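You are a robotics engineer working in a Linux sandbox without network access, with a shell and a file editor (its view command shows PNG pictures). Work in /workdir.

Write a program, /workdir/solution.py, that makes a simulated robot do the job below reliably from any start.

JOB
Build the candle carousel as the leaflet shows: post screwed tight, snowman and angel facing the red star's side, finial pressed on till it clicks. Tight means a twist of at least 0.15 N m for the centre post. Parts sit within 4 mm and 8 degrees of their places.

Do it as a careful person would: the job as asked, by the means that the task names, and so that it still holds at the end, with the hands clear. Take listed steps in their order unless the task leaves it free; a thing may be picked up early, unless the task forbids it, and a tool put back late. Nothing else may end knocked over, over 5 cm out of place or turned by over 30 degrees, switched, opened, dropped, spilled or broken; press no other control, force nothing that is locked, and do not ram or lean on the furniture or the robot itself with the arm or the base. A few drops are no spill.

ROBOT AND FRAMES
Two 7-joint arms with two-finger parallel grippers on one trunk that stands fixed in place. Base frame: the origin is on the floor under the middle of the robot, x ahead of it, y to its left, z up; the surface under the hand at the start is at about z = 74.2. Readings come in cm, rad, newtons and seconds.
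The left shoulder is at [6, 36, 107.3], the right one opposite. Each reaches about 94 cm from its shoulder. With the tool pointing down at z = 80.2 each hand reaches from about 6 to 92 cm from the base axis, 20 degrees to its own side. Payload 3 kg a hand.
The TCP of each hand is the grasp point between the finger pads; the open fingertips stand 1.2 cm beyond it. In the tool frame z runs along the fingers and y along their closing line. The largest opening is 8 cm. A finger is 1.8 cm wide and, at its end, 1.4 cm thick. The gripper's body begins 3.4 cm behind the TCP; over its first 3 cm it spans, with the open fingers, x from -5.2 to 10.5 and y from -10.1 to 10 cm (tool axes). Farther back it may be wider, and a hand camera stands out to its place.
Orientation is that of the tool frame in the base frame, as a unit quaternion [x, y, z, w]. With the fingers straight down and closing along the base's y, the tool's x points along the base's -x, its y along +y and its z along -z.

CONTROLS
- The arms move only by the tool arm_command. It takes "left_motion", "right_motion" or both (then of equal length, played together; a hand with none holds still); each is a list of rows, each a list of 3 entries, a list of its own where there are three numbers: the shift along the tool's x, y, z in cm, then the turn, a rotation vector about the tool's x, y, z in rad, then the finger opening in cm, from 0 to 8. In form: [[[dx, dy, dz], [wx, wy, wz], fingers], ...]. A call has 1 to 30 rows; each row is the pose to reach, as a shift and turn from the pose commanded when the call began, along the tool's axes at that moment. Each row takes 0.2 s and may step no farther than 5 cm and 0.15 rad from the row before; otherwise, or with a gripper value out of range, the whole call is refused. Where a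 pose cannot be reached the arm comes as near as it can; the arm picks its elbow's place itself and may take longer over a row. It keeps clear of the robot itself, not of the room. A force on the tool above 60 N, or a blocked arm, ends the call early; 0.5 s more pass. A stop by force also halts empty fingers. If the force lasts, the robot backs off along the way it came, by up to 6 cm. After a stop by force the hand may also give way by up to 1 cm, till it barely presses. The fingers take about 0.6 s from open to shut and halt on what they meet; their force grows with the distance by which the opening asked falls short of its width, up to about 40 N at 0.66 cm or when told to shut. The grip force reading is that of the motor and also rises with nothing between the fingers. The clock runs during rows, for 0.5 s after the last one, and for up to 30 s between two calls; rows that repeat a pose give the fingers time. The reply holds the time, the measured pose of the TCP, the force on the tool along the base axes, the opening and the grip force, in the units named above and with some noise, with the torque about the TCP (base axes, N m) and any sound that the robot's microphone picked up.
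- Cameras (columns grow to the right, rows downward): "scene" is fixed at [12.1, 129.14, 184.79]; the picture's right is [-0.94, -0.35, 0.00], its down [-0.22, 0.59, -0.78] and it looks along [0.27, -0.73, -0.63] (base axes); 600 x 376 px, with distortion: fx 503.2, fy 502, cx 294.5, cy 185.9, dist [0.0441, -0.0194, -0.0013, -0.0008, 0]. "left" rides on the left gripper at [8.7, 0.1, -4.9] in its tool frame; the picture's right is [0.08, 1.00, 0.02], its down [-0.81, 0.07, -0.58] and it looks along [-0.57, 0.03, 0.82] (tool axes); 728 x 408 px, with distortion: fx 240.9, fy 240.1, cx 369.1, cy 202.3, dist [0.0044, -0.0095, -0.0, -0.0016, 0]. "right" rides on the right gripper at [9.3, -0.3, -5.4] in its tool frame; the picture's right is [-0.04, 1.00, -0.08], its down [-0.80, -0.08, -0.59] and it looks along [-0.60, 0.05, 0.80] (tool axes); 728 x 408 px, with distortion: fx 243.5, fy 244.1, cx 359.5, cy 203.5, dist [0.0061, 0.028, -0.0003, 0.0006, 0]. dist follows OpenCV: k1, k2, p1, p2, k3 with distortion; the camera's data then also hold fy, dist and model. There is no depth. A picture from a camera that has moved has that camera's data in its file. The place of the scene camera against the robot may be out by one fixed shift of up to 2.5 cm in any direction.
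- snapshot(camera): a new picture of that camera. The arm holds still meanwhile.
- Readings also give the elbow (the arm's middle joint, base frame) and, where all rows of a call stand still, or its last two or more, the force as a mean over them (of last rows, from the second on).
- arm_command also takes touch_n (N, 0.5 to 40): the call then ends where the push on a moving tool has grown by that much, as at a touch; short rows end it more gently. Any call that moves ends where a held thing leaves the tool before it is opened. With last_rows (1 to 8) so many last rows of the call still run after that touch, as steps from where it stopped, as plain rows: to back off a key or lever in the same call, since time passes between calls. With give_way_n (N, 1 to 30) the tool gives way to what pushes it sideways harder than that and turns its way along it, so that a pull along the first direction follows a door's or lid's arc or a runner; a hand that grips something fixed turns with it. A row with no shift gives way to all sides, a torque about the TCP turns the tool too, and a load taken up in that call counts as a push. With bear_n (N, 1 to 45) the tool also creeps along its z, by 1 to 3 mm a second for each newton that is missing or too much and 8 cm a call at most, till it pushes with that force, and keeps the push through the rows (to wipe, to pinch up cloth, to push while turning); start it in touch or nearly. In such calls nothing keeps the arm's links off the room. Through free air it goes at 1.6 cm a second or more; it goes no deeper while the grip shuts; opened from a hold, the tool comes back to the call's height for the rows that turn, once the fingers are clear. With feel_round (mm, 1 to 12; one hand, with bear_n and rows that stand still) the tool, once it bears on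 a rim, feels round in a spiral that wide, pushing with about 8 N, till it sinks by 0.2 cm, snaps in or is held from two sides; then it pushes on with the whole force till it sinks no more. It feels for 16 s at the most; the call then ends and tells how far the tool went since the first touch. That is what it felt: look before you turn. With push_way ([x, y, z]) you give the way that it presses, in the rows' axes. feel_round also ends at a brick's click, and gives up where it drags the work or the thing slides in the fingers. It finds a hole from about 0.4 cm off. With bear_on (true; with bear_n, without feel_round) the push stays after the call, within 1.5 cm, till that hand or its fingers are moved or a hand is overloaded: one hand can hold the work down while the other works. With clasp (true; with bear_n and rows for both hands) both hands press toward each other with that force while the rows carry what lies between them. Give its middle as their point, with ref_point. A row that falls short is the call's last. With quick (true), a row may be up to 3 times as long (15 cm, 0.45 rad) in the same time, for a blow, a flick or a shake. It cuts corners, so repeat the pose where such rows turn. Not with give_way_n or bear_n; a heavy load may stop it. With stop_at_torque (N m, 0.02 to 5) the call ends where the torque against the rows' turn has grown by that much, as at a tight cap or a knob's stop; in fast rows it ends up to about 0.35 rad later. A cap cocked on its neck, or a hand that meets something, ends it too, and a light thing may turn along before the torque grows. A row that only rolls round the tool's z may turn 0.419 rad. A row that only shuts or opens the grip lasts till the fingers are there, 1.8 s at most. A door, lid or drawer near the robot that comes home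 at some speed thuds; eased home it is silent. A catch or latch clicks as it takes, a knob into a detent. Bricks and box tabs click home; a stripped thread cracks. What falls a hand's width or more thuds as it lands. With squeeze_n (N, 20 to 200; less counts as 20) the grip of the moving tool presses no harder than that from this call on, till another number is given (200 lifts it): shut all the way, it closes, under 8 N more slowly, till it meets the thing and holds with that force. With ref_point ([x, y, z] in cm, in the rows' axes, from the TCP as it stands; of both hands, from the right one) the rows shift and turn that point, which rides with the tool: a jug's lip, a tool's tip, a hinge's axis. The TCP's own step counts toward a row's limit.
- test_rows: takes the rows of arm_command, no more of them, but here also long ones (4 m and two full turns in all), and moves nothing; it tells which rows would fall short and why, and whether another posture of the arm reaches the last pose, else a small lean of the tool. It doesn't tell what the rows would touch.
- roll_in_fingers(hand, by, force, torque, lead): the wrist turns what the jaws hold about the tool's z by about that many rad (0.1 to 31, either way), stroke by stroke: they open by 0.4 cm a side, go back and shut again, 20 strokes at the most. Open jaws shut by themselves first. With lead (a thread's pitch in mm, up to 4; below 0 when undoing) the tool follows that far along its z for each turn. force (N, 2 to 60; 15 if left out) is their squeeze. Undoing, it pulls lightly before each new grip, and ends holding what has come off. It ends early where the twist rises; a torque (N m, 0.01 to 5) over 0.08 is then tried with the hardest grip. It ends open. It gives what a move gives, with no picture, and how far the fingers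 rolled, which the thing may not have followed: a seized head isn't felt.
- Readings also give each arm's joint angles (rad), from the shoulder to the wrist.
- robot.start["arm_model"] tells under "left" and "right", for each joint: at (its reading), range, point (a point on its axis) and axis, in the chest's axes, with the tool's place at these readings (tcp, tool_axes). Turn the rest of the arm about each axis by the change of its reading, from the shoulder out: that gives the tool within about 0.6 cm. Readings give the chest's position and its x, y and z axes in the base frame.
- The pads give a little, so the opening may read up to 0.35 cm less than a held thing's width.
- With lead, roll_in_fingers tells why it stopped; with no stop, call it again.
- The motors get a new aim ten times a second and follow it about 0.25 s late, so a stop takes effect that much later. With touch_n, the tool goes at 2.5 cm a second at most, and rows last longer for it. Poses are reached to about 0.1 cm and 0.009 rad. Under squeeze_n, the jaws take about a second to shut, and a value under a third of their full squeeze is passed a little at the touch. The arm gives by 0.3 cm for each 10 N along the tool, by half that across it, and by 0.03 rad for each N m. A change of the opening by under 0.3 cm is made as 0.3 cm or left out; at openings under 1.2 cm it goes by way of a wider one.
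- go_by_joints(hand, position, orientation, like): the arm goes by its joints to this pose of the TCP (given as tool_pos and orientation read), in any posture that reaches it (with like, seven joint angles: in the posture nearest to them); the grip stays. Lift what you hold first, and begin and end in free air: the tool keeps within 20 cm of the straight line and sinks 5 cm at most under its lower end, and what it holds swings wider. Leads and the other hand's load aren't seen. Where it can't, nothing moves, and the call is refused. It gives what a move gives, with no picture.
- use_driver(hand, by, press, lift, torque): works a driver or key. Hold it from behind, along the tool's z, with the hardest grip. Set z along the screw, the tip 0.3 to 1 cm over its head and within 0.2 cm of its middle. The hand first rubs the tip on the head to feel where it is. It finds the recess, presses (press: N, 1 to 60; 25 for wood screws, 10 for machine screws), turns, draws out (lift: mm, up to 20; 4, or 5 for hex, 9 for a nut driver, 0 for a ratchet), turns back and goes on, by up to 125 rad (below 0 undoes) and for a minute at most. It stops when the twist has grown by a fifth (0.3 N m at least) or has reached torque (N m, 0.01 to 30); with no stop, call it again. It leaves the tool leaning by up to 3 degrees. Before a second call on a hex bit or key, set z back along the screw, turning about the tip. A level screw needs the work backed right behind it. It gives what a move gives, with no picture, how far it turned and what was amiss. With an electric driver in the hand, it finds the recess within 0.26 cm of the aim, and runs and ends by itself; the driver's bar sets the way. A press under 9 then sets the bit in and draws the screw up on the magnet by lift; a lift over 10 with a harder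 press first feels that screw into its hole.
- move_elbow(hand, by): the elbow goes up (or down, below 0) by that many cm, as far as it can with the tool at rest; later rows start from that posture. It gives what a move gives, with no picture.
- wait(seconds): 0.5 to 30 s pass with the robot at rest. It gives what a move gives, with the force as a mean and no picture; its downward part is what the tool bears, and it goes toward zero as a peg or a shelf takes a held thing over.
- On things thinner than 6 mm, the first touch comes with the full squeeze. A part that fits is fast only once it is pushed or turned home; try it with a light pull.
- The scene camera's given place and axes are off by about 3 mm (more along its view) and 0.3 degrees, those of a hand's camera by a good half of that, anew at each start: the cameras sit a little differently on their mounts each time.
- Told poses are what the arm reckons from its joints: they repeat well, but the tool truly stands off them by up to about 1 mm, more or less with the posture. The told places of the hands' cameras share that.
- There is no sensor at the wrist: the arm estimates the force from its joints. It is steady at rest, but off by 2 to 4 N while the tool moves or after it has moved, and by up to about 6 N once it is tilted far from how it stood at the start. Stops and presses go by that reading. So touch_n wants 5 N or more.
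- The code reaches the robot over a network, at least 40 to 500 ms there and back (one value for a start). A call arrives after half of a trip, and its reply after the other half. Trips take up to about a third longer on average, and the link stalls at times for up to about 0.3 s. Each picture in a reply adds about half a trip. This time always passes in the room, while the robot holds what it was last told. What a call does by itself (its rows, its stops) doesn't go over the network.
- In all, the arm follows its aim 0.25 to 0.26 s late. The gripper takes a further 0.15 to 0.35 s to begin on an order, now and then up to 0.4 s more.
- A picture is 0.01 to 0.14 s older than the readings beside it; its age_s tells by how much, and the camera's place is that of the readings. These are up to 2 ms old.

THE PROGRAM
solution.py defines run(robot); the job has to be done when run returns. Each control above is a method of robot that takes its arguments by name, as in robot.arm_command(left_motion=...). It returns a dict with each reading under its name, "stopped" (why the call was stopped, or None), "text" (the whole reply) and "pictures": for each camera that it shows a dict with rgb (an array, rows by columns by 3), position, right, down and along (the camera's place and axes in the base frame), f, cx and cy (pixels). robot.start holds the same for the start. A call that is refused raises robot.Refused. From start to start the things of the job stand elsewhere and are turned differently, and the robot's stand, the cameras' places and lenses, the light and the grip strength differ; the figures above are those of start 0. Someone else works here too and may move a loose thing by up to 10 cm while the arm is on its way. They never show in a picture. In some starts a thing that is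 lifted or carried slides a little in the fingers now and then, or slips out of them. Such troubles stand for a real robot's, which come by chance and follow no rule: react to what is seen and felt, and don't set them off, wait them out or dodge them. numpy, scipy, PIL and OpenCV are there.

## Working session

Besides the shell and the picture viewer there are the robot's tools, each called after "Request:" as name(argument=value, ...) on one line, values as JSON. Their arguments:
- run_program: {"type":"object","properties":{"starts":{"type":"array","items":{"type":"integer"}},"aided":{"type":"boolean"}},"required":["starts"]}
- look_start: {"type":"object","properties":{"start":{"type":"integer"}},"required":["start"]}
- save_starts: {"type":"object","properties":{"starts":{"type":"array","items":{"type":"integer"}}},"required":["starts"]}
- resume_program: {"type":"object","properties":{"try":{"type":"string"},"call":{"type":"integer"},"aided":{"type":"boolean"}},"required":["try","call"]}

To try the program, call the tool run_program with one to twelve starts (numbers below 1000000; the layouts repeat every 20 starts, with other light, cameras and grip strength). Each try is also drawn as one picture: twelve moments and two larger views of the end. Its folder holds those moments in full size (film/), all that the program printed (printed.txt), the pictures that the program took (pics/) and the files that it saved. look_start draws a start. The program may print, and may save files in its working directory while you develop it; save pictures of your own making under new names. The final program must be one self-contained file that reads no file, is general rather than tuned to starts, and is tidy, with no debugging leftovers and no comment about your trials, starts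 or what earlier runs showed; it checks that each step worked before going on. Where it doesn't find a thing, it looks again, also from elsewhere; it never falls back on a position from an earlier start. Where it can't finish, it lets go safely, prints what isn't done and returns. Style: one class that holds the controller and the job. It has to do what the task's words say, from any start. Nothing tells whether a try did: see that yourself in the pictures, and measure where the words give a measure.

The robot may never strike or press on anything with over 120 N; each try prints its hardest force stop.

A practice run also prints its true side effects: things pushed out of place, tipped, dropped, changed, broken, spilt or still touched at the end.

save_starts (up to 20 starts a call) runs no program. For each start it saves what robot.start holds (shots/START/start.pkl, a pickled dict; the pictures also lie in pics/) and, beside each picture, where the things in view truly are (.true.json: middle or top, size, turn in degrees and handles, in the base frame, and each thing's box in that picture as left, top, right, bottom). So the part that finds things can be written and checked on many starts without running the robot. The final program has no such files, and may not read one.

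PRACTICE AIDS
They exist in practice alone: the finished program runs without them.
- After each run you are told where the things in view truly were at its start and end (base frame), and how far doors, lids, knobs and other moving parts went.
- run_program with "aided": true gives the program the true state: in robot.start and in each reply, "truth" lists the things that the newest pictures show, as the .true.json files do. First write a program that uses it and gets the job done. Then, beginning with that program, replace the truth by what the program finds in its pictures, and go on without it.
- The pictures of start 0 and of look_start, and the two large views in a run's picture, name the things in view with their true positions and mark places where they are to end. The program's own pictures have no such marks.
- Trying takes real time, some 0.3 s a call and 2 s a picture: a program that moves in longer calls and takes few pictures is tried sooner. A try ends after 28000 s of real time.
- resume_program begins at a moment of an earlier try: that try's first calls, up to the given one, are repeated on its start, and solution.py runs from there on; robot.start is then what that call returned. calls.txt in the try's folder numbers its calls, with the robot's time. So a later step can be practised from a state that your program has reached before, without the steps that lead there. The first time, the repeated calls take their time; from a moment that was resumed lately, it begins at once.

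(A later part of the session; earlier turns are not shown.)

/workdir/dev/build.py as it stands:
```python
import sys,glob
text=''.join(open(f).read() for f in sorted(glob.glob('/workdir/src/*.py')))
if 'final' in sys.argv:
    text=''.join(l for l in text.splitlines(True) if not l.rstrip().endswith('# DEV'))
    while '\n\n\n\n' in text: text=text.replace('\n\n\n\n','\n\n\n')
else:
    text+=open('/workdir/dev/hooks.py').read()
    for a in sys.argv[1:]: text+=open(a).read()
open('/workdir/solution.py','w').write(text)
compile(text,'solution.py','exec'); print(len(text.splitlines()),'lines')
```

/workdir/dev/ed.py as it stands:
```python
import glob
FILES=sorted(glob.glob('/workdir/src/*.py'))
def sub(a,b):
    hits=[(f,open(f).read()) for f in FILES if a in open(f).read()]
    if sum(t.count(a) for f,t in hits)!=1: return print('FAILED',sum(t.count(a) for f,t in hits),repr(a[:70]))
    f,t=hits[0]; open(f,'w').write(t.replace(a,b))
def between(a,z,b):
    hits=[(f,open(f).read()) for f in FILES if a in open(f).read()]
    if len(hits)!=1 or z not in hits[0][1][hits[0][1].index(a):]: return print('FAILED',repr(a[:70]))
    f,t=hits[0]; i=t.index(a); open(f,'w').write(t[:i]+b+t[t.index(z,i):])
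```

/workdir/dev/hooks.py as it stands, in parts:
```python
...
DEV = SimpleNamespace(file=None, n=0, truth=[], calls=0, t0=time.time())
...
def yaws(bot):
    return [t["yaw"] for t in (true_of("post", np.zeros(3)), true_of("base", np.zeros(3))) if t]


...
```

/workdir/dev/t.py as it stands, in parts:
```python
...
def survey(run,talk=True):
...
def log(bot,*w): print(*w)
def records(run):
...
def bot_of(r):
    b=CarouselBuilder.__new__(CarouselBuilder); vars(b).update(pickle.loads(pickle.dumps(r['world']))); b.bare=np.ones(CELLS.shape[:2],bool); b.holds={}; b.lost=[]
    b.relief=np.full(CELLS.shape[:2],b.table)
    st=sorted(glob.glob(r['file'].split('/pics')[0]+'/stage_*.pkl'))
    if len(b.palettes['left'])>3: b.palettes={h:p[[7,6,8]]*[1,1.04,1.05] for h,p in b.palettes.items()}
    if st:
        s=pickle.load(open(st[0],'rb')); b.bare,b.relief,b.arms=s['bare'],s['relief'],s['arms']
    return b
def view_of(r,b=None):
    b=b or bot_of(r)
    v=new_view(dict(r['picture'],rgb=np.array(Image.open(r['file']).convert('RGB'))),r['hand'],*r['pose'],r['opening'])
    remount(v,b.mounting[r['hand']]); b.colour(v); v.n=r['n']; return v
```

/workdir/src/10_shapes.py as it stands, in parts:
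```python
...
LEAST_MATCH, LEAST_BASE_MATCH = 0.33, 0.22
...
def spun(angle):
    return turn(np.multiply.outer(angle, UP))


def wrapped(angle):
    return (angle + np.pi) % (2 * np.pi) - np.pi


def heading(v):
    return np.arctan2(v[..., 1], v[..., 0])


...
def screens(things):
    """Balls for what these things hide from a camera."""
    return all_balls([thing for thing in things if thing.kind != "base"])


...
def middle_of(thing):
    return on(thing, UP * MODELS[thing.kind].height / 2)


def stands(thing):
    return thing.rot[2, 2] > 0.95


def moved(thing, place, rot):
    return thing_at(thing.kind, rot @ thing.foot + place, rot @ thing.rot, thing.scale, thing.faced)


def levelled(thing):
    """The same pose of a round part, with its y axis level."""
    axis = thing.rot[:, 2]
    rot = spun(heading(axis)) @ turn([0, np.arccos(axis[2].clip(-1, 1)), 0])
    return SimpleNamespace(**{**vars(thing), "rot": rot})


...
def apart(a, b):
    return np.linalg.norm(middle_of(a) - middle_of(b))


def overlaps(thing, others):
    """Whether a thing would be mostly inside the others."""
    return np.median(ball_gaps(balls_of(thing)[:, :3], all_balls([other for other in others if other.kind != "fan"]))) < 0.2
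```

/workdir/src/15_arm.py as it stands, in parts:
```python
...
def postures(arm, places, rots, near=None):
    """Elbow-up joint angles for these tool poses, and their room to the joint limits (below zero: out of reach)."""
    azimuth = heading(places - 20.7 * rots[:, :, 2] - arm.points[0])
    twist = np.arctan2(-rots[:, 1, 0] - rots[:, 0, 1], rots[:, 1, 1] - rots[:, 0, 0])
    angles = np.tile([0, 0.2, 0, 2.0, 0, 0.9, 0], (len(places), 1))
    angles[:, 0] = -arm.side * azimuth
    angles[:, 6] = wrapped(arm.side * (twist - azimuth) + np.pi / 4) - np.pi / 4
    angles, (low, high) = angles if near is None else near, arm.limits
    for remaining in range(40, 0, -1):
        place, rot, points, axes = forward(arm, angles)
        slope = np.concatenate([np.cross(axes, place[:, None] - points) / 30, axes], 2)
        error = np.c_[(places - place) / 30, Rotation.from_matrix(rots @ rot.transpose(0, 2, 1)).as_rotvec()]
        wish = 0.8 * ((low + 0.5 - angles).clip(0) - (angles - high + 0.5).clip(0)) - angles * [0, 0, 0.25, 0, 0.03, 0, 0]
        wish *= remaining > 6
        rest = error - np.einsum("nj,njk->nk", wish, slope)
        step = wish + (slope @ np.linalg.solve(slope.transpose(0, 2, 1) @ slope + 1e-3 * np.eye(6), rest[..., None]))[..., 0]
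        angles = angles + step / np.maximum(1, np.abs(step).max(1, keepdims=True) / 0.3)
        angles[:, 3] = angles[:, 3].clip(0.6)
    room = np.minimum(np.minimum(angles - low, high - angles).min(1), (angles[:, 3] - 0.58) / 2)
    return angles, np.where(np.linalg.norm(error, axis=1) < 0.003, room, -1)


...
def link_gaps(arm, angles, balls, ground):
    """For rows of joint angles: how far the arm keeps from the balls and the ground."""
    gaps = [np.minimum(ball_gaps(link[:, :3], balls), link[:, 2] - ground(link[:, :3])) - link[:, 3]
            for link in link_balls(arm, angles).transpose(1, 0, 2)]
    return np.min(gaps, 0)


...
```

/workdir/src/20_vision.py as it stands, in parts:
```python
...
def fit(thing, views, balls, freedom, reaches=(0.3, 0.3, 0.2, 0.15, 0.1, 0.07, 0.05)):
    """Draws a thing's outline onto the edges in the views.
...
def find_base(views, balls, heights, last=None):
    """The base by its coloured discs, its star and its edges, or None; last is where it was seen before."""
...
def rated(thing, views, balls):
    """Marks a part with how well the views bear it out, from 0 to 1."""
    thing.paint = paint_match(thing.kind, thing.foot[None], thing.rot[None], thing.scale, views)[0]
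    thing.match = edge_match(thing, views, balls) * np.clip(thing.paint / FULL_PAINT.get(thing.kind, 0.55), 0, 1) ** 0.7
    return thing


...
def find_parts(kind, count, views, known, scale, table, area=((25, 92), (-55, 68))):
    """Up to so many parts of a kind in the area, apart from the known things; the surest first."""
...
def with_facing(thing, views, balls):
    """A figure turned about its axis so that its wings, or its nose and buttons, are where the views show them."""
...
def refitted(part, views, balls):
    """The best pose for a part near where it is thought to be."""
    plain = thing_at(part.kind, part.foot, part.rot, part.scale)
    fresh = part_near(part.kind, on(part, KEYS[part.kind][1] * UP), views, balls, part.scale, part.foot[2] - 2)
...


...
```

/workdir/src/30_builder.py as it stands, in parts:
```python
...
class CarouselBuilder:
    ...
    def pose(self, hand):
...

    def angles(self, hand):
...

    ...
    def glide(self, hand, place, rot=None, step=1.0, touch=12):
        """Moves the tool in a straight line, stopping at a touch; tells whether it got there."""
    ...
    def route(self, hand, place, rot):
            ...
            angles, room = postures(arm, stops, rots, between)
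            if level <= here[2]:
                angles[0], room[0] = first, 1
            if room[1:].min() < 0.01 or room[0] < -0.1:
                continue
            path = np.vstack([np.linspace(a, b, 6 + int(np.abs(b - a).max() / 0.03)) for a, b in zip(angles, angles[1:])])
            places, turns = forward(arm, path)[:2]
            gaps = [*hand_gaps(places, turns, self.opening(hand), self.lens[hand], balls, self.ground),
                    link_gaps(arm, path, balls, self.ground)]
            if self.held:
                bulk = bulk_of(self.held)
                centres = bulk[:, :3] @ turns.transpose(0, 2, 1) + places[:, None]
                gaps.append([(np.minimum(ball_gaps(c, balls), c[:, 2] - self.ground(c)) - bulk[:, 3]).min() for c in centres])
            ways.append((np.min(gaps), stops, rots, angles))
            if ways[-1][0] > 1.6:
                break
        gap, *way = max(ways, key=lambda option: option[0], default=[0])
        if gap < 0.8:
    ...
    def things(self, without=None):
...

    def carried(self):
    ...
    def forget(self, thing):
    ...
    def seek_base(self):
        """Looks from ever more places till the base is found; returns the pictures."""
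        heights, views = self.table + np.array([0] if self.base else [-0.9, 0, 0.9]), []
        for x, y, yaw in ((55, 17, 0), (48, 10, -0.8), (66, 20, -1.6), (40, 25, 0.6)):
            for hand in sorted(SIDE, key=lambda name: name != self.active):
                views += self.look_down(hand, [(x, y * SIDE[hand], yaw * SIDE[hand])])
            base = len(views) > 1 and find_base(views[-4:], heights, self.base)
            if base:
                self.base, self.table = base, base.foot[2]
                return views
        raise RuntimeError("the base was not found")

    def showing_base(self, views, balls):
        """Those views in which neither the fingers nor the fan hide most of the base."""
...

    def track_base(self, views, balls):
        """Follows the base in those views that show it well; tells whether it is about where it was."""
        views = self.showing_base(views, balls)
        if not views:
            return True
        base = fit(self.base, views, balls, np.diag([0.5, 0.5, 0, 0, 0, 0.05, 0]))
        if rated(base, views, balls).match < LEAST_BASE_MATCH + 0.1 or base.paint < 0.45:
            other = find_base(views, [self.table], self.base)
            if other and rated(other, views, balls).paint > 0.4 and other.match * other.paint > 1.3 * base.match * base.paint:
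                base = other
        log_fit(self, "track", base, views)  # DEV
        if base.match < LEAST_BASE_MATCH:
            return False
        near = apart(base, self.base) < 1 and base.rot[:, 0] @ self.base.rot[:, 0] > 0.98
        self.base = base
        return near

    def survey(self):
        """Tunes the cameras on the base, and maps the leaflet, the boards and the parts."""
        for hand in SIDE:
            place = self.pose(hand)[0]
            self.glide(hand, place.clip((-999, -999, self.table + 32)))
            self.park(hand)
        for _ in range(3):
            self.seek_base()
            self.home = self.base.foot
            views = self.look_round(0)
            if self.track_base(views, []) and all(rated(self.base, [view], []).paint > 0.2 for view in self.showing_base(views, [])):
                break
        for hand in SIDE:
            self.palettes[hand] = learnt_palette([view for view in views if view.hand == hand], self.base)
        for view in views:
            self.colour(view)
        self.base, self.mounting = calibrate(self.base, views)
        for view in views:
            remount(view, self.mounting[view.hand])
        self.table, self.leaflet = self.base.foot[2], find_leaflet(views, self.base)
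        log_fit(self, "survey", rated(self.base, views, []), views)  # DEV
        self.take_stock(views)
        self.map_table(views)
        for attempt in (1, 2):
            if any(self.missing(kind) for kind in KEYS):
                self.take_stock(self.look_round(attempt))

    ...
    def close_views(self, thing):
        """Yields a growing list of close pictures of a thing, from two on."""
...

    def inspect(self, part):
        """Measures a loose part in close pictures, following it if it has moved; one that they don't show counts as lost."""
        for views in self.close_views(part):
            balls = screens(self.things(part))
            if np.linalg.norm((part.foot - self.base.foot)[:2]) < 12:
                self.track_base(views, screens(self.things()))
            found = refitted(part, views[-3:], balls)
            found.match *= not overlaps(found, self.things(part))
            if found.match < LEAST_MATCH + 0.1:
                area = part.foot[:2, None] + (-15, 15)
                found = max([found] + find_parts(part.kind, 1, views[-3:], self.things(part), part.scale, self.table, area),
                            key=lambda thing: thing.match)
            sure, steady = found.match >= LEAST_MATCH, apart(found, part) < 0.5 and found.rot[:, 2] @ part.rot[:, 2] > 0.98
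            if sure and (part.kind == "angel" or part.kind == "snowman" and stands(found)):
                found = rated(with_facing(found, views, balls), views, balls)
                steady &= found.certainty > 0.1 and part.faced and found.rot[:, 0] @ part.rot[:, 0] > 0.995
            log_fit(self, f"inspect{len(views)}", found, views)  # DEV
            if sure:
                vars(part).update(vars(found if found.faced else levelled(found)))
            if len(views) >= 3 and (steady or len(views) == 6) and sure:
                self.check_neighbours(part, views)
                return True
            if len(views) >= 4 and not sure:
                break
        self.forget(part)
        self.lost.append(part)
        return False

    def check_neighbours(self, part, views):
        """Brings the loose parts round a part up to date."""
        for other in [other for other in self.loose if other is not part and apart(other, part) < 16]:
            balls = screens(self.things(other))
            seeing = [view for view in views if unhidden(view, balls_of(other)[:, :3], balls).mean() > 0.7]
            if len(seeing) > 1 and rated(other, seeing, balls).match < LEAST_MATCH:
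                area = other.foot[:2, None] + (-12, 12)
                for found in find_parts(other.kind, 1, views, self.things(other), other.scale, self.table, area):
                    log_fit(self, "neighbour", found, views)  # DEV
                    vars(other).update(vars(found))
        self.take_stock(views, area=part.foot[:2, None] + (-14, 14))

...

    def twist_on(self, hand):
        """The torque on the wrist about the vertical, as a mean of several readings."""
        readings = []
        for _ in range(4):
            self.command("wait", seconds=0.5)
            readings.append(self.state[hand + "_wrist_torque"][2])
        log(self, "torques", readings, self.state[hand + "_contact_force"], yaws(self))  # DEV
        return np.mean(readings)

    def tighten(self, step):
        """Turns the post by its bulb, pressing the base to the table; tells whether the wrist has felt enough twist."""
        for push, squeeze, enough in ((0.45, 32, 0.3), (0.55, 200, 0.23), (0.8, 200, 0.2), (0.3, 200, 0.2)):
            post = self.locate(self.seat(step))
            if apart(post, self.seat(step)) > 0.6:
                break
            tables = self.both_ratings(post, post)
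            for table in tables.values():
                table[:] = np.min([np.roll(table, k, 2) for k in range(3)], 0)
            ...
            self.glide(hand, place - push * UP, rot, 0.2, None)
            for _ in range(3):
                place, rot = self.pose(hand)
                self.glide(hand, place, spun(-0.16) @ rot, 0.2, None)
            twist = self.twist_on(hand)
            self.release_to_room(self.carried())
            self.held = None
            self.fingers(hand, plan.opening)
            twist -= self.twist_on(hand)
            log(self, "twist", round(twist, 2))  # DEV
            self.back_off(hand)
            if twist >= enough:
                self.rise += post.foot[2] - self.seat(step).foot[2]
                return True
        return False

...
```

```bash
cd /workdir && cat > /tmp/e2.py <<'E'
exec(open('/workdir/dev/ed.py').read())
sub('''            base = len(views) > 1 and find_base(views[-4:], heights, self.base)
            if base:
                self.base, self.table = base, base.foot[2]
                return views
''','''            base = len(views) > 1 and find_base(views[-4:], [], heights, self.base)
            if base:
                return self.note_base(base)
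''')
sub('''is found; returns the pictures."""''','''is found."""''')
between('''    def track_base(self''','''    def survey(self''','''    def on_deck(self, part):
        return np.linalg.norm((part.foot - self.base.foot)[:2]) < 10 * self.base.scale and part.foot[2] > self.table + 1.5

    def note_base(self, base):
        """Enters the base's new pose; the loose parts on its deck have gone along."""
        for part in filter(self.on_deck, self.loose):
            rot = base.rot @ self.base.rot.T
            vars(part).update(vars(moved(part, base.foot - rot @ self.base.foot, rot)))
        self.base, self.table = base, base.foot[2]

    def track_base(self, views, balls):
        """Follows the base in those views that show it well; tells whether it is about where it was."""
        views = self.showing_base(views, balls)
        if not views:
            return True
        base = rated(fit(self.base, views, balls, np.diag([0.5, 0.5, 0, 0, 0, 0.05, 0])), views[-1:], balls)
        if base.match < 0.43 or base.paint < 0.45:
            other = find_base(views[-1:], [], [self.table], self.base)
            if other and other.paint > 0.4 and other.match * other.paint > 1.4 * base.match * base.paint:
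                base, views, balls = other, views[-1:], []
        log_fit(self, "track", rated(base, views, balls), views)  # DEV
        if rated(base, views, balls).match < LEAST_BASE_MATCH:
            return False
        near = apart(base, self.base) < 1 and base.rot[:, 0] @ self.base.rot[:, 0] > 0.98
        self.note_base(base)
        return near

''')
sub('''        for _ in range(3):
            self.seek_base()
            self.home''','''        for _ in range(3):
            self.base = None
            self.seek_base()
            self.home''')
sub('''(angles[:, 3] - 0.58) / 2)
''','''np.minimum((angles[:, 3] - 0.58) / 2, 0.8 - np.abs(angles[:, 2])))
''')
sub('''                    link_gaps(arm, path, balls, self.ground)]
''','''                    link_gaps(arm, path, balls, self.ground), places[:, 2] - stops[:, 2].min() + 5]
''')
between('''    def twist_on(self''','''    def tighten(''','')
sub('''            for _ in range(3):
                place, rot = self.pose(hand)
                self.glide(hand, place, spun(-0.16) @ rot, 0.2, None)
            twist = self.twist_on(hand)
''','''            torques = []
            for _ in range(3):
                place, rot = self.pose(hand)
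                self.glide(hand, place, spun(-0.16) @ rot, 0.2, None)
                torques.append(self.state[hand + "_wrist_torque"][2])
''')
sub('''            twist -= self.twist_on(hand)
            log(self, "twist", round(twist, 2))  # DEV''','''            twist = np.mean(torques[1:]) - self.state[hand + "_wrist_torque"][2]
            log(self, "twist", round(twist, 2), torques, yaws(self))  # DEV''')
E
python /tmp/e2.py; cat > dev/tb.py <<'E'
exec(open('/workdir/dev/t.py').read())
log_fit=lambda *a:None
n=0
for d in sorted(glob.glob('runs/'+sys.argv[1]+'*')):
    if d.endswith('021_start51'): continue
    for k,r in records(d.split('/')[1]).items():
        b=bot_of(r)
        if not b.base or len(b.leaflet)==0: continue
        t=[t for t in r['truth'] if t['name'].endswith('base')]
        if not t: continue
        t=t[0]; v=view_of(r,b); balls=screens(b.things()+([b.carried()] if b.held else []))
        if not b.showing_base([v],balls): continue
        err=lambda:(np.linalg.norm((middle_of(b.base)-t['centre'])[:2]).round(2),round(np.degrees(wrapped(heading(b.base.rot[:,0])-np.radians(t['yaw']))),1))
        e0=err(); ok=b.track_base([v],balls); e1=err(); n+=1
        if not ok or e1[0]>.6 or abs(e1[1])>3 or e0[0]>1: print(d[5:],k,len(b.done),ok,*e0,'->',*e1,round(getattr(b.base,'match',-1),2),round(getattr(b.base,'paint',-1),2))
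print(n)
E
(python dev/tb.py 021 > /tmp/a.txt 2>&1 &) ; python dev/tb.py 020; sleep 10; cat /tmp/a.txt
```

```text
020_start20 96 0 False 0.49 37.7 -> 0.07 0.6 0.5 0.84
020_start20 98 0 False 0.49 37.7 -> 0.04 0.2 0.49 0.8
020_start21 94 0 False 0.45 25.9 -> 0.45 25.9 0.56 0.54
020_start21 96 0 False 0.45 25.9 -> 0.08 0.1 0.52 0.69
020_start24 102 0 False 0.2 89.2 -> 0.26 -0.0 0.48 0.82
020_start24 104 0 False 0.2 89.2 -> 0.22 -0.4 0.45 0.8
020_start24 126 0 False 0.33 24.6 -> 0.13 0.1 0.42 0.8
020_start24 128 0 False 0.33 24.6 -> 0.2 0.8 0.47 0.85
020_start24 148 0 False 0.16 26.2 -> 0.1 0.2 0.43 0.69
020_start24 150 0 False 0.16 26.2 -> 0.22 0.1 0.45 0.73
020_start24 167 0 False 0.16 104.2 -> 0.16 104.2 0.49 0.73
020_start24 169 0 False 0.16 104.2 -> 0.16 0.4 0.5 0.89
020_start24 171 0 False 0.16 104.2 -> 0.06 0.1 0.48 0.83
020_start24 188 0 False 0.29 24.4 -> 0.25 0.8 0.44 0.71
020_start24 190 0 False 0.29 24.4 -> 0.32 0.5 0.45 0.7
020_start24 192 0 False 0.29 24.4 -> 0.12 0.4 0.49 0.88
020_start24 209 0 False 0.33 25.5 -> 0.2 -0.5 0.5 0.9
020_start24 211 0 False 0.33 25.5 -> 0.25 -0.5 0.46 0.68
020_start27 47 0 False 6.19 -0.1 -> 0.22 0.1 0.6 0.85
020_start27 50 0 False 6.19 -0.1 -> 0.2 0.1 0.6 0.83
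020_start27 52 0 False 6.19 -0.1 -> 6.19 -0.1 0.6 0.81
020_start27 140 0 False 0.04 12.6 -> 0.11 0.7 0.52 0.65
020_start27 142 0 False 0.04 12.6 -> 0.11 0.3 0.55 0.77
020_start29 103 0 False 0.49 16.7 -> 0.49 16.7 0.49 0.68
020_start29 105 0 False 0.49 16.7 -> 0.15 0.4 0.47 0.92
020_start30 101 0 False 0.13 29.7 -> 0.01 -0.5 0.45 0.75
020_start30 103 0 False 0.13 29.7 -> 0.03 -0.4 0.46 0.81
020_start31 143 0 False 0.13 13.9 -> 0.04 -0.2 0.49 0.72
020_start31 145 0 False 0.13 13.9 -> 0.06 -0.1 0.47 0.76
020_start31 149 0 False 0.13 13.9 -> 0.09 -0.2 0.53 0.79
020_start31 167 0 False 0.17 22.8 -> 0.05 0.1 0.5 0.92
020_start31 169 0 False 0.17 22.8 -> 0.07 0.5 0.48 0.77
020_start31 518 9 True 0.01 -0.3 -> 0.82 1.9 0.48 0.44
020_start31 540 9 False 0.01 -0.3 -> 0.01 -0.3 0.49 0.61
020_start32 196 0 False 1.26 80.6 -> 0.11 -0.2 0.53 0.72
020_start32 198 0 False 1.26 80.6 -> 0.08 -0.2 0.54 0.8
020_start34 104 0 False 5.47 1.8 -> 0.11 -0.3 0.57 0.85
020_start34 107 0 False 5.44 1.8 -> 0.1 -0.2 0.55 0.84
020_start34 110 0 False 5.44 1.8 -> 0.08 -0.2 0.53 0.87
020_start34 112 0 False 5.44 1.8 -> 0.19 -0.3 0.56 0.9
020_start34 185 0 False 0.39 14.9 -> 0.12 0.5 0.48 0.72
020_start34 187 0 False 0.39 14.9 -> 0.12 0.4 0.47 0.94
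020_start38 96 0 False 0.49 25.9 -> 0.05 -0.0 0.5 0.65
020_start38 98 0 False 0.49 25.9 -> 0.03 0.1 0.49 0.93
020_start39 360 7 False 0.19 -0.5 -> 0.19 -0.5 0.58 0.63
932
021_start42 117 0 False 0.17 42.8 -> 0.08 -0.1 0.52 0.58
021_start42 119 0 False 0.17 42.8 -> 0.06 -0.2 0.54 0.89
021_start42 147 0 False 0.21 16.7 -> 0.04 -0.2 0.53 0.9
021_start42 149 0 False 0.21 16.7 -> 0.04 -0.2 0.52 0.63
021_start42 177 0 False 0.21 24.7 -> 0.07 -0.1 0.52 0.9
021_start42 179 0 False 0.21 24.7 -> 0.06 -0.1 0.51 0.61
021_start42 237 0 False 0.05 24.6 -> 0.09 -0.2 0.53 0.73
021_start42 239 0 False 0.05 24.6 -> 0.05 24.6 0.59 0.81
021_start42 257 0 False 0.14 68.9 -> 0.13 0.5 0.54 0.76
021_start42 259 0 False 0.14 68.9 -> 0.07 0.3 0.52 0.68
021_start42 287 0 False 0.21 12.4 -> 0.01 -0.1 0.55 0.86
021_start42 289 0 False 0.21 12.4 -> 0.07 0.0 0.54 0.8
021_start42 317 0 False 0.11 22.0 -> 0.14 0.2 0.53 0.74
021_start42 319 0 False 0.11 22.0 -> 0.14 0.2 0.51 0.67
021_start42 620 6 False 0.02 -0.0 -> 0.02 -0.0 0.56 0.58
021_start42 740 7 False 0.06 0.2 -> 0.06 0.2 0.53 0.44
021_start43 554 9 True 0.06 -0.1 -> 0.63 0.0 0.5 0.28
021_start44 100 0 False 0.45 22.7 -> 0.05 0.2 0.49 0.91
021_start44 102 0 False 0.45 22.7 -> 0.07 -0.0 0.47 0.86
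021_start45 102 0 False 0.3 31.6 -> 0.09 0.0 0.52 0.79
021_start45 104 0 False 0.3 31.6 -> 0.15 -0.5 0.53 0.91
021_start46 120 0 False 0.19 12.8 -> 0.04 -0.5 0.54 0.77
021_start46 122 0 False 0.19 12.8 -> 0.07 0.2 0.53 0.83
021_start49 117 0 False 0.08 19.3 -> 0.23 0.1 0.47 0.69
021_start49 119 0 False 0.08 19.3 -> 0.22 -0.0 0.5 0.78
021_start49 160 1 True 0.26 -0.0 -> 0.74 0.0 0.47 0.5
021_start49 474 7 False 2.46 -1.7 -> 0.08 0.6 0.53 0.57
021_start49 479 7 False 2.51 -1.7 -> 2.51 -1.7 0.39 0.47
021_start49 481 7 False 2.5 -1.7 -> 2.5 -1.7 0.29 0.34
021_start49 485 7 False 2.5 -1.7 -> 0.11 0.4 0.41 0.6
021_start53 134 1 False 0.05 0.3 -> 0.05 0.3 0.58 0.82
021_start53 143 1 False 0.05 0.3 -> 0.05 0.3 0.58 0.82
021_start55 641 9 False 0.12 -0.3 -> 16.39 -156.9 0.31 0.49
021_start56 442 8 False 0.11 -0.3 -> 4.43 -74.6 0.31 0.53
021_start57 92 0 False 0.26 18.9 -> 0.09 0.2 0.51 0.53
021_start57 94 0 False 0.26 18.9 -> 0.13 -0.0 0.51 0.9
021_start57 475 7 False 0.14 -0.3 -> 0.14 -0.3 0.54 0.63
816
```

```bash
cd /workdir && cat > /tmp/e3.py <<'E'
exec(open('/workdir/dev/ed.py').read())
between('''        base = rated(fit(self.base, views, balls, np.diag([0.5, 0.5, 0, 0, 0, 0.05, 0])), views[-1:], balls)''','''        log_fit(self, "track"''','''        base = rated(fit(self.base, views, balls, np.diag([0.5, 0.5, 0, 0, 0, 0.05, 0])), views[-1:], balls)
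        for latest in (views, views[-1:])[:len(views)]:
            other = (base.match < 0.43 or base.paint < 0.45) and find_base(latest, [], [self.table], self.base)
            if other and min(rated(other, latest[-1:], []).match, other.paint) > 0.38:
                if other.match * other.paint > 1.4 * base.match * base.paint:
                    base, views, balls = other, latest, []
''')
between('''    def inspect(self, part):''','''    def check_neighbours''','''    def inspect(self, part):
        """Measures a loose part in close pictures, following it if it has moved; one that they don't show counts as lost."""
        first = moved(part, 0, np.eye(3))
        for views in self.close_views(part):
            if np.linalg.norm((part.foot - self.base.foot)[:2]) < 12:
                before = part.foot
                if not self.track_base(views, screens(self.things())) and np.linalg.norm(part.foot - before) > 1:
                    raise RuntimeError("the base has moved")
            balls = screens(self.things(part))
            found = refitted(part, views[-3:], balls)
            found.match *= not overlaps(found, self.things(part))
            if found.match < LEAST_MATCH + 0.1:
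                area = first.foot[:2, None] + (-15, 15)
                found = max([found] + find_parts(part.kind, 1, views[-3:], self.things(part), part.scale, self.table, area),
                            key=lambda thing: thing.match)
            sure = found.match >= LEAST_MATCH
            steady = sure and apart(found, part) < 0.5 and found.rot[:, 2] @ part.rot[:, 2] > 0.98
            if sure and (part.kind == "angel" or part.kind == "snowman" and stands(found)):
                found = rated(with_facing(found, views, balls), views, balls)
                steady &= len(views) == 6 or found.certainty > 0.1 and part.faced and found.rot[:, 0] @ part.rot[:, 0] > 0.995
            log_fit(self, f"inspect{len(views)}", found, views)  # DEV
            if sure:
                vars(part).update(vars(found if found.faced else levelled(found)))
            if len(views) >= 3 and steady:
                self.check_neighbours(part, views)
                return True
            if len(views) >= 4 and not sure:
                break
        self.forget(part)
        self.lost += [first, part]
        return False

''')
sub('''if other.kind != "fan"]))) < 0.2''','''if other.kind != "fan"]))) < 0.42''')
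E
python /tmp/e3.py; python dev/build.py; grep -h "inspect6" runs/019_*/log.txt runs/02[01]_*/log.txt | grep -v 51 | wc -l;  grep -B3 "inspect6" runs/02[01]_*/log.txt | grep -v start51 | grep -E "inspect[56]" | sed -E 's/ +/ /g' | cut -c6-150
```

```text
1796 lines
4
021_start49/log.txt- 485 1277 inspect5 candle [45.31 10.81 79.02] t90 m0.50 p0.87 | err [-2.29 0.51 -1.28] t0
021_start49/log.txt: 489 1294 inspect6 candle [46.96 10.91 80.68] t0 m0.49 p0.54 | err [-0.64 0.61 0.38] t0
```

Request:
run_program(starts=[47,50,52,54,58,59,40,41,35,51,69,62], aided=true)

```text
start 47: the program ran to its end; ended at 1369 s after 579 calls; force stops 0; side effects: none; picture: runs/022_start47/film.png
truly, at the start (base frame, cm): carousel base middle [62.6, 2.6, 76.4], turned -74.0 degrees; fan wheel middle [64.0, 27.6, 76.7], turned -99.0 degrees; wooden tree middle [61.1, -13.5, 78.9], turned 78.0 degrees; wooden snowman middle [68.3, -15.1, 78.7], turned -40.0 degrees; wooden angel middle [63.2, -21.3, 78.5], turned -18.0 degrees; thin candle middle [56.2, -19.7, 78.9], turned 118.0 degrees; thin candle middle [60.0, -22.6, 78.9], turned 95.0 degrees; thin candle middle [67.1, -23.0, 78.9], turned 98.0 degrees; thin candle middle [68.5, -25.7, 78.9], turned -148.0 degrees; centre post middle [52.4, 17.6, 85.1], turned -85.0 degrees; brass finial middle [44.5, 35.4, 75.4], turned 137.0 degrees; fan board middle [60.1, 26.3, 75.8], turned -71.0 degrees; carousel leaflet middle [88.8, 4.9, 87.3], turned -92.0 degrees; candle board middle [63.8, -20.0, 75.4], turned -108.0 degrees
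truly, at the end (base frame, cm): carousel base middle [44.5, -0.9, 76.4], turned -60.0 degrees; fan wheel middle [44.6, -0.9, 94.2], turned -159.0 degrees; wooden tree middle [49.2, 1.7, 80.4], turned 18.0 degrees; wooden snowman middle [41.0, 2.6, 80.2], turned -59.0 degrees; wooden angel middle [45.9, -5.8, 80.0], turned -59.0 degrees; thin candle middle [36.3, 1.2, 80.4], turned 109.0 degrees; thin candle middle [42.4, -9.1, 80.4], turned 153.0 degrees; centre post middle [44.5, -0.9, 87.1], turned -71.0 degrees; brass finial middle [44.5, -0.9, 97.5], turned 120.0 degrees
Trouble: the base slipped out of the fingers.
Trouble: the base has moved.
Trouble: the candle doesn't go into its seat.
The carousel is built.

start 50: the program ran to its end; ended at 1451 s after 540 calls; force stops 0; side effects: none; picture: runs/022_start50/film.png
truly, at the start (base frame, cm): carousel base middle [69.6, 3.9, 75.7], turned -80.0 degrees; fan wheel middle [76.7, 29.7, 76.0], turned 105.0 degrees; wooden tree middle [63.7, -9.5, 78.3], turned -118.0 degrees; wooden snowman middle [78.4, -16.8, 78.1], turned -74.0 degrees; wooden angel middle [68.4, -16.9, 77.9], turned 108.0 degrees; thin candle middle [60.0, -17.0, 78.3], turned -121.0 degrees; thin candle middle [64.9, -23.4, 78.3], turned 15.0 degrees; thin candle middle [70.0, -24.0, 78.3], turned 132.0 degrees; thin candle middle [75.1, -24.9, 78.3], turned 113.0 degrees; centre post middle [60.8, 28.6, 84.7], turned 105.0 degrees; brass finial middle [55.2, 36.7, 74.7], turned 66.0 degrees; fan board middle [72.6, 31.0, 75.1], turned -108.0 degrees; candle board middle [69.7, -18.1, 74.7], turned -105.0 degrees; carousel leaflet middle [96.7, 4.0, 86.8], turned -94.0 degrees
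truly, at the end (base frame, cm): carousel base middle [44.3, 0.7, 75.7], turned -63.0 degrees; fan wheel middle [44.3, 0.7, 94.2], turned 42.0 degrees; wooden tree middle [49.3, 3.2, 79.9], turned 180.0 degrees; wooden snowman middle [40.9, 4.6, 79.7], turned -61.0 degrees; wooden angel middle [45.4, -4.5, 79.5], turned -61.0 degrees; thin candle middle [52.6, -2.1, 79.9], turned -168.0 degrees; thin candle middle [47.0, 9.0, 79.9], turned 177.0 degrees; thin candle middle [36.0, 3.4, 79.9], turned -79.0 degrees; thin candle middle [41.5, -7.7, 79.9], turned 52.0 degrees; centre post middle [44.3, 0.7, 86.8], turned 63.0 degrees; brass finial middle [44.3, 0.7, 97.6], turned 117.0 degrees
Trouble: the fingers missed the tip of the candle.
The carousel is built.

start 52: the program ran to its end; ended at 1389 s after 577 calls; force stops 0; side effects: none; picture: runs/022_start52/film.png
truly, at the start (base frame, cm): carousel base middle [69.2, 12.9, 75.7], turned -100.0 degrees; fan wheel middle [76.2, 35.2, 76.0], turned -166.0 degrees; wooden tree middle [65.1, -10.0, 78.1], turned 43.0 degrees; wooden snowman middle [75.0, -19.6, 77.9], turned 54.0 degrees; wooden angel middle [69.4, -4.0, 76.8], turned 161.0 degrees; thin candle middle [62.3, -15.1, 78.1], turned 175.0 degrees; thin candle middle [67.9, -18.5, 78.1], turned -70.0 degrees; thin candle middle [72.7, -18.3, 78.1], turned -117.0 degrees; thin candle middle [77.9, -19.9, 78.1], turned -30.0 degrees; centre post middle [60.6, 30.3, 83.9], turned -4.0 degrees; brass finial middle [63.4, 47.1, 74.8], turned 86.0 degrees; fan board middle [72.3, 35.0, 75.2], turned -88.0 degrees; candle board middle [71.1, -14.3, 74.8], turned -107.0 degrees
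truly, at the end (base frame, cm): carousel base middle [46.2, 0.4, 75.7], turned -89.0 degrees; fan wheel middle [46.1, 0.4, 92.5], turned 115.0 degrees; wooden tree middle [51.2, 0.5, 79.6], turned -47.0 degrees; wooden snowman middle [44.9, 5.0, 79.4], turned -91.0 degrees; wooden angel middle [45.2, -4.2, 79.2], turned -87.0 degrees; thin candle middle [51.9, -5.1, 79.6], turned 147.0 degrees; thin candle middle [51.7, 6.2, 79.6], turned -161.0 degrees; thin candle middle [40.4, 5.9, 79.6], turned -171.0 degrees; thin candle middle [40.6, -5.4, 79.6], turned -121.0 degrees; centre post middle [46.2, 0.4, 85.8], turned 132.0 degrees; brass finial middle [46.2, 0.4, 95.6], turned 89.0 degrees
Trouble: the snowman has moved.
Trouble: the snowman has moved.
The carousel is built.

start 54: the program ran to its end; ended at 1282 s after 517 calls; force stops 0; side effects: none; picture: runs/022_start54/film.png
truly, at the start (base frame, cm): carousel base middle [62.7, 13.3, 75.9], turned -97.0 degrees; fan wheel middle [67.2, 37.3, 76.3], turned -116.0 degrees; wooden tree middle [53.4, -6.0, 78.5], turned 17.0 degrees; wooden snowman middle [73.5, -4.3, 78.3], turned 137.0 degrees; wooden angel middle [67.8, -11.2, 78.1], turned 32.0 degrees; thin candle middle [53.5, -11.3, 78.5], turned 81.0 degrees; thin candle middle [58.2, -14.8, 78.5], turned 45.0 degrees; thin candle middle [63.4, -11.8, 78.5], turned 69.0 degrees; thin candle middle [70.7, -17.5, 78.5], turned 41.0 degrees; centre post middle [52.1, 29.7, 85.0], turned -61.0 degrees; brass finial middle [55.1, 48.2, 75.0], turned -84.0 degrees; fan board middle [62.7, 35.4, 75.4], turned -91.0 degrees; candle board middle [63.0, -9.4, 75.0], turned -101.0 degrees; carousel leaflet middle [87.7,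 12.6, 87.3], turned -88.0 degrees
truly, at the end (base frame, cm): carousel base middle [36.8, 7.5, 75.9], turned -73.0 degrees; fan wheel middle [36.7, 7.5, 94.4], turned 172.0 degrees; wooden tree middle [42.1, 9.1, 80.1], turned -55.0 degrees; wooden snowman middle [34.1, 12.0, 79.9], turned -71.0 degrees; wooden angel middle [37.0, 2.3, 79.7], turned -72.0 degrees; thin candle middle [40.9, 15.3, 80.1], turned 167.0 degrees; thin candle middle [29.0, 11.6, 80.2], turned 86.0 degrees; thin candle middle [32.7, -0.2, 80.1], turned -23.0 degrees; centre post middle [36.8, 7.5, 87.0], turned -83.0 degrees; brass finial middle [36.8, 7.5, 97.8], turned -43.0 degrees; fan board middle [62.7, 35.4, 75.4], turned -91.0 degrees
The carousel is built.

start 58: the program ran to its end; ended at 1263 s after 488 calls; force stops 0; side effects: none; picture: runs/022_start58/film.png
truly, at the start (base frame, cm): carousel base middle [68.1, 13.5, 75.3], turned -83.0 degrees; fan wheel middle [69.5, 33.2, 75.6], turned 176.0 degrees; wooden tree middle [58.2, -10.5, 77.7], turned 126.0 degrees; wooden snowman middle [76.6, -7.3, 77.5], turned -112.0 degrees; wooden angel middle [68.6, -8.0, 77.3], turned 72.0 degrees; thin candle middle [60.0, -15.5, 77.7], turned -99.0 degrees; thin candle middle [63.6, -16.1, 77.7], turned 91.0 degrees; thin candle middle [70.1, -18.0, 77.7], turned -73.0 degrees; thin candle middle [76.3, -15.4, 77.7], turned -25.0 degrees; centre post middle [56.3, 27.1, 83.5], turned 43.0 degrees; brass finial middle [49.6, 40.1, 74.4], turned 94.0 degrees; fan board middle [67.9, 34.2, 74.8], turned -92.0 degrees; candle board middle [68.1, -12.0, 74.4], turned -90.0 degrees; carousel leaflet middle [91.4, 10.1, 85.7], turned -89.0 degrees
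truly, at the end (base frame, cm): carousel base middle [42.7, 3.2, 75.3], turned -88.0 degrees; fan wheel middle [42.7, 3.2, 92.1], turned 88.0 degrees; wooden tree middle [47.7, 3.3, 79.1], turned 37.0 degrees; wooden snowman middle [41.4, 7.7, 78.9], turned -87.0 degrees; wooden angel middle [41.7, -1.4, 78.7], turned -88.0 degrees; thin candle middle [48.5, -2.3, 79.1], turned -36.0 degrees; thin candle middle [48.1, 9.0, 79.1], turned 3.0 degrees; thin candle middle [36.9, 8.6, 79.1], turned -165.0 degrees; thin candle middle [37.2, -2.6, 79.1], turned -113.0 degrees; centre post middle [42.7, 3.2, 85.3], turned -15.0 degrees; brass finial middle [42.7, 3.2, 95.1], turned 92.0 degrees
The carousel is built.

start 59: the program ran to its end; ended at 1405 s after 609 calls; force stops 0; side effects: none; picture: runs/022_start59/film.png
truly, at the start (base frame, cm): carousel base middle [61.9, 1.5, 75.4], turned -1.0 degrees; fan wheel middle [69.6, 22.3, 75.8], turned -172.0 degrees; wooden tree middle [63.4, -22.8, 77.9], turned 92.0 degrees; wooden snowman middle [69.9, -29.4, 77.7], turned 5.0 degrees; wooden angel middle [73.5, -17.2, 77.5], turned 5.0 degrees; thin candle middle [58.9, -26.9, 77.9], turned 115.0 degrees; thin candle middle [64.3, -28.8, 77.9], turned -160.0 degrees; thin candle middle [69.6, -25.2, 77.9], turned 37.0 degrees; thin candle middle [77.7, -28.3, 77.9], turned 84.0 degrees; centre post middle [56.9, 18.6, 83.9], turned 83.0 degrees; brass finial middle [50.7, 24.8, 74.5], turned 130.0 degrees; fan board middle [66.4, 24.5, 74.9], turned -87.0 degrees; carousel leaflet middle [92.5, 0.8, 86.5], turned -90.0 degrees; candle board middle [68.6, -23.9, 74.5], turned -81.0 degrees
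truly, at the end (base frame, cm): carousel base middle [45.9, -0.7, 75.4], turned -61.0 degrees; fan wheel middle [45.9, -0.7, 92.8], turned 114.0 degrees; wooden tree middle [50.4, 1.8, 79.4], turned -63.0 degrees; wooden snowman middle [42.6, 2.8, 79.2], turned -61.0 degrees; wooden angel middle [47.1, -5.5, 79.0], turned -60.0 degrees; thin candle middle [53.8, -3.0, 79.4], turned 98.0 degrees; thin candle middle [37.9, 1.5, 79.4], turned 138.0 degrees; thin candle middle [43.6, -8.6, 79.4], turned 20.0 degrees; centre post middle [45.9, -0.7, 85.8], turned 39.0 degrees; brass finial middle [45.9, -0.7, 95.9], turned 89.0 degrees
Trouble: the base has moved.
Trouble: the base slipped out of the fingers.
The carousel is built.

start 40: the program ran to its end; ended at 1485 s after 616 calls; force stops 0; side effects: none; picture: runs/022_start40/film.png
truly, at the start (base frame, cm): carousel base middle [65.9, 4.7, 76.1], turned -100.0 degrees; fan wheel middle [69.8, 34.0, 76.5], turned -68.0 degrees; wooden tree middle [68.4, -14.1, 78.5], turned -25.0 degrees; wooden snowman middle [61.7, -16.5, 78.3], turned 113.0 degrees; wooden angel middle [62.6, -29.9, 75.4], turned -9.0 degrees; thin candle middle [51.9, -19.8, 78.5], turned 57.0 degrees; thin candle middle [59.3, -19.9, 78.5], turned 46.0 degrees; thin candle middle [66.0, -19.3, 78.5], turned -147.0 degrees; thin candle middle [69.7, -18.9, 78.5], turned 108.0 degrees; centre post middle [56.2, 29.8, 84.3], turned 106.0 degrees; brass finial middle [56.0, 38.9, 76.1], turned 26.0 degrees; fan board middle [66.0, 34.3, 75.6], turned -95.0 degrees; candle board middle [62.3, -16.8, 75.3], turned -96.0 degrees; carousel leaflet middle [91.6, 4.4, 88.1], turned -94.0 degrees
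truly, at the end (base frame, cm): carousel base middle [44.9, 0.6, 76.1], turned 129.0 degrees; fan wheel middle [44.9, 0.6, 92.7], turned 61.0 degrees; wooden tree middle [41.0, -2.5, 79.9], turned 30.0 degrees; wooden snowman middle [48.7, -2.2, 79.7], turned 129.0 degrees; wooden angel middle [42.9, 4.8, 79.5], turned 129.0 degrees; thin candle middle [37.1, 1.4, 79.9], turned -144.0 degrees; thin candle middle [44.1, -7.2, 79.9], turned 176.0 degrees; thin candle middle [52.8, -0.2, 79.9], turned -17.0 degrees; thin candle middle [45.7, 8.4, 79.9], turned -115.0 degrees; centre post middle [44.9, 0.6, 86.1], turned -97.0 degrees; brass finial middle [44.9, 0.6, 95.8], turned -85.0 degrees
Trouble: the fingers missed the tip of the candle.
The carousel is built.

start 41: the program ran to its end; ended at 1388 s after 524 calls; force stops 1, the hardest at 60 N; side effects: none; picture: runs/022_start41/film.png
truly, at the start (base frame, cm): carousel base middle [68.9, 20.3, 75.5], turned -84.0 degrees; fan wheel middle [74.5, 43.3, 75.8], turned 22.0 degrees; wooden tree middle [66.4, -4.9, 77.8], turned -66.0 degrees; wooden snowman middle [69.7, 1.6, 77.6], turned 93.0 degrees; wooden angel middle [71.7, -2.9, 77.4], turned 63.0 degrees; thin candle middle [63.8, -10.0, 77.8], turned -27.0 degrees; thin candle middle [70.3, -7.2, 77.8], turned -32.0 degrees; thin candle middle [77.1, -7.4, 77.8], turned -92.0 degrees; thin candle middle [82.1, -3.1, 77.8], turned 76.0 degrees; centre post middle [60.8, 39.0, 83.6], turned 135.0 degrees; brass finial middle [54.5, 47.4, 74.6], turned -116.0 degrees; candle board middle [72.4, -3.4, 74.6], turned -81.0 degrees; fan board middle [70.6, 43.6, 75.0], turned -94.0 degrees
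truly, at the end (base frame, cm): carousel base middle [47.5, 1.5, 75.5], turned -67.0 degrees; fan wheel middle [47.5, 1.6, 92.1], turned -45.0 degrees; wooden tree middle [52.1, 3.5, 79.3], turned 92.0 degrees; wooden snowman middle [44.6, 5.2, 79.1], turned -63.0 degrees; wooden angel middle [48.2, -3.1, 78.9], turned -66.0 degrees; thin candle middle [54.9, -1.4, 79.3], turned -94.0 degrees; thin candle middle [50.4, 8.8, 79.3], turned -98.0 degrees; thin candle middle [40.1, 4.4, 79.3], turned -37.0 degrees; thin candle middle [44.6, -5.9, 79.3], turned 127.0 degrees; centre post middle [47.5, 1.5, 85.5], turned 15.0 degrees; brass finial middle [47.5, 1.5, 95.2], turned 110.0 degrees
Trouble: the base slipped out of the fingers.
The carousel is built.

start 35: the program ran to its end; ended at 1582 s after 545 calls; force stops 0; side effects: none; picture: runs/022_start35/film.png
truly, at the start (base frame, cm): carousel base middle [70.6, 15.1, 75.8], turned -95.0 degrees; fan wheel middle [69.3, 42.0, 76.2], turned 132.0 degrees; wooden tree middle [75.3, -1.3, 78.3], turned -33.0 degrees; wooden snowman middle [60.1, -7.1, 78.1], turned 92.0 degrees; wooden angel middle [69.6, -3.8, 77.9], turned 145.0 degrees; thin candle middle [64.6, -14.0, 78.3], turned 16.0 degrees; thin candle middle [69.9, -9.3, 78.3], turned 96.0 degrees; thin candle middle [74.9, -12.1, 78.3], turned 149.0 degrees; thin candle middle [80.7, -7.7, 78.3], turned 94.0 degrees; centre post middle [57.4, 31.5, 84.5], turned 57.0 degrees; brass finial middle [55.2, 37.5, 75.8], turned -110.0 degrees; fan board middle [67.1, 37.7, 75.3], turned -87.0 degrees; candle board middle [71.3, -7.5, 74.9], turned -69.0 degrees; carousel leaflet middle [96.4, 20.5, 87.7], turned -83.0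 degrees
truly, at the end (base frame, cm): carousel base middle [44.9, 7.5, 75.8], turned -70.0 degrees; fan wheel middle [44.9, 7.6, 93.6], turned 61.0 degrees; wooden tree middle [50.0, 9.3, 79.9], turned -102.0 degrees; wooden snowman middle [42.1, 11.6, 79.7], turned -70.0 degrees; wooden angel middle [45.4, 2.5, 79.5], turned -70.0 degrees; thin candle middle [52.6, 4.0, 79.9], turned 68.0 degrees; thin candle middle [48.5, 15.2, 79.9], turned 28.0 degrees; thin candle middle [37.2, 11.0, 79.9], turned -146.0 degrees; thin candle middle [41.3, -0.2, 79.9], turned 144.0 degrees; centre post middle [44.9, 7.5, 86.5], turned -169.0 degrees; brass finial middle [44.9, 7.5, 96.9], turned -54.0 degrees
The carousel is built.

start 51: the program ran to its end; ended at 1426 s after 539 calls; force stops 0; side effects: none; picture: runs/022_start51/film.png
truly, at the start (base frame, cm): carousel base middle [71.4, 1.5, 75.7], turned 5.0 degrees; fan wheel middle [71.0, 23.1, 76.1], turned 79.0 degrees; wooden tree middle [63.8, -15.0, 78.1], turned -180.0 degrees; wooden snowman middle [79.8, -13.2, 77.9], turned -113.0 degrees; wooden angel middle [73.6, -15.9, 77.7], turned 127.0 degrees; thin candle middle [63.8, -26.1, 78.1], turned 70.0 degrees; thin candle middle [69.7, -20.6, 78.1], turned 169.0 degrees; thin candle middle [74.5, -19.9, 78.1], turned -116.0 degrees; thin candle middle [79.7, -18.8, 78.1], turned 136.0 degrees; centre post middle [57.3, 19.7, 83.8], turned -137.0 degrees; brass finial middle [62.6, 38.5, 74.9], turned -86.0 degrees; fan board middle [67.3, 23.6, 75.3], turned -98.0 degrees; candle board middle [70.7, -18.7, 74.9], turned -80.0 degrees
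truly, at the end (base frame, cm): carousel base middle [45.9, 0.0, 75.7], turned -57.0 degrees; fan wheel middle [45.9, 0.1, 92.2], turned 21.0 degrees; wooden tree middle [50.0, 2.7, 79.5], turned 124.0 degrees; wooden snowman middle [42.6, 3.1, 79.3], turned -57.0 degrees; wooden angel middle [47.4, -4.3, 79.1], turned -61.0 degrees; thin candle middle [53.6, -1.6, 79.5], turned -39.0 degrees; thin candle middle [38.3, 1.7, 79.5], turned -175.0 degrees; thin candle middle [44.3, -7.6, 79.5], turned 106.0 degrees; centre post middle [45.9, 0.0, 85.6], turned -41.0 degrees; brass finial middle [45.9, 0.0, 95.2], turned 66.0 degrees
The carousel is built.

start 69: the program ran to its end; ended at 1568 s after 582 calls; force stops 0; side effects: none; picture: runs/022_start69/film.png
truly, at the start (base frame, cm): carousel base middle [73.3, 14.9, 76.1], turned -62.0 degrees; fan wheel middle [70.2, 38.7, 76.4], turned -148.0 degrees; wooden tree middle [65.0, -5.9, 78.7], turned 99.0 degrees; wooden snowman middle [80.7, -12.0, 78.5], turned 161.0 degrees; wooden angel middle [73.3, -2.9, 78.3], turned 152.0 degrees; thin candle middle [65.8, -10.5, 78.7], turned -17.0 degrees; thin candle middle [70.1, -13.0, 78.7], turned -116.0 degrees; thin candle middle [76.1, -13.7, 78.7], turned 124.0 degrees; thin candle middle [83.3, -10.6, 78.7], turned 44.0 degrees; centre post middle [57.8, 27.8, 85.2], turned 62.0 degrees; brass finial middle [53.1, 39.8, 76.1], turned 114.0 degrees; fan board middle [68.4, 37.5, 75.5], turned -71.0 degrees; candle board middle [75.3, -7.9, 75.1], turned -97.0 degrees; carousel leaflet middle [97.6, 20.2, 86.7], turned -83.0 degrees
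truly, at the end (base frame, cm): carousel base middle [47.6, 6.4, 76.1], turned -79.0 degrees; fan wheel middle [47.6, 6.4, 94.7], turned 127.0 degrees; wooden tree middle [53.2, 7.5, 80.3], turned 21.0 degrees; wooden snowman middle [45.4, 11.1, 80.1], turned -78.0 degrees; wooden angel middle [47.3, 1.1, 79.9], turned -78.0 degrees; thin candle middle [52.5, 13.7, 80.3], turned -24.0 degrees; thin candle middle [55.0, 1.4, 80.3], turned 1.0 degrees; thin candle middle [40.3, 11.3, 80.3], turned 45.0 degrees; thin candle middle [42.7, -1.0, 80.3], turned 23.0 degrees; centre post middle [47.6, 6.4, 87.3], turned 154.0 degrees; brass finial middle [47.6, 6.4, 98.1], turned 80.0 degrees
Trouble: the candle doesn't go into its seat.
Trouble: the finial slipped out of the fingers.
The carousel is built.

start 62: the program ran to its end; ended at 1540 s after 589 calls; force stops 0; side effects: none; picture: runs/022_start62/film.png
truly, at the start (base frame, cm): carousel base middle [65.3, 3.5, 75.1], turned -103.0 degrees; fan wheel middle [66.6, 31.5, 75.5], turned 18.0 degrees; wooden tree middle [73.6, -15.7, 77.4], turned -134.0 degrees; wooden snowman middle [60.4, -17.9, 77.2], turned 51.0 degrees; wooden angel middle [67.6, -7.4, 75.5], turned 2.0 degrees; thin candle middle [57.1, -20.4, 77.4], turned 28.0 degrees; thin candle middle [62.7, -23.4, 77.4], turned -38.0 degrees; thin candle middle [69.8, -19.9, 77.4], turned 80.0 degrees; thin candle middle [75.4, -19.3, 77.4], turned -110.0 degrees; centre post middle [51.4, 23.3, 83.1], turned -7.0 degrees; brass finial middle [46.2, 30.3, 74.3], turned 129.0 degrees; candle board middle [66.3, -18.2, 74.3], turned -89.0 degrees; fan board middle [62.7, 29.5, 74.7], turned -90.0 degrees; carousel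 leaflet middle [89.2, 4.3, 87.0], turned -89.0 degrees
truly, at the end (base frame, cm): carousel base middle [46.0, -0.6, 75.1], turned -66.0 degrees; fan wheel middle [46.0, -0.5, 91.4], turned -47.0 degrees; wooden tree middle [50.5, 1.4, 78.8], turned 85.0 degrees; wooden snowman middle [43.2, 3.0, 78.7], turned -68.0 degrees; wooden angel middle [46.8, -5.1, 78.5], turned -64.0 degrees; thin candle middle [53.2, -3.3, 78.9], turned 5.0 degrees; thin candle middle [48.7, 6.7, 78.8], turned -101.0 degrees; thin candle middle [38.8, 2.2, 78.8], turned 65.0 degrees; thin candle middle [43.2, -7.8, 78.8], turned -132.0 degrees; centre post middle [46.0, -0.6, 84.9], turned 85.0 degrees; brass finial middle [46.0, -0.6, 94.4], turned 114.0 degrees
Trouble: the arm was stopped on its way.
The carousel is built.
```

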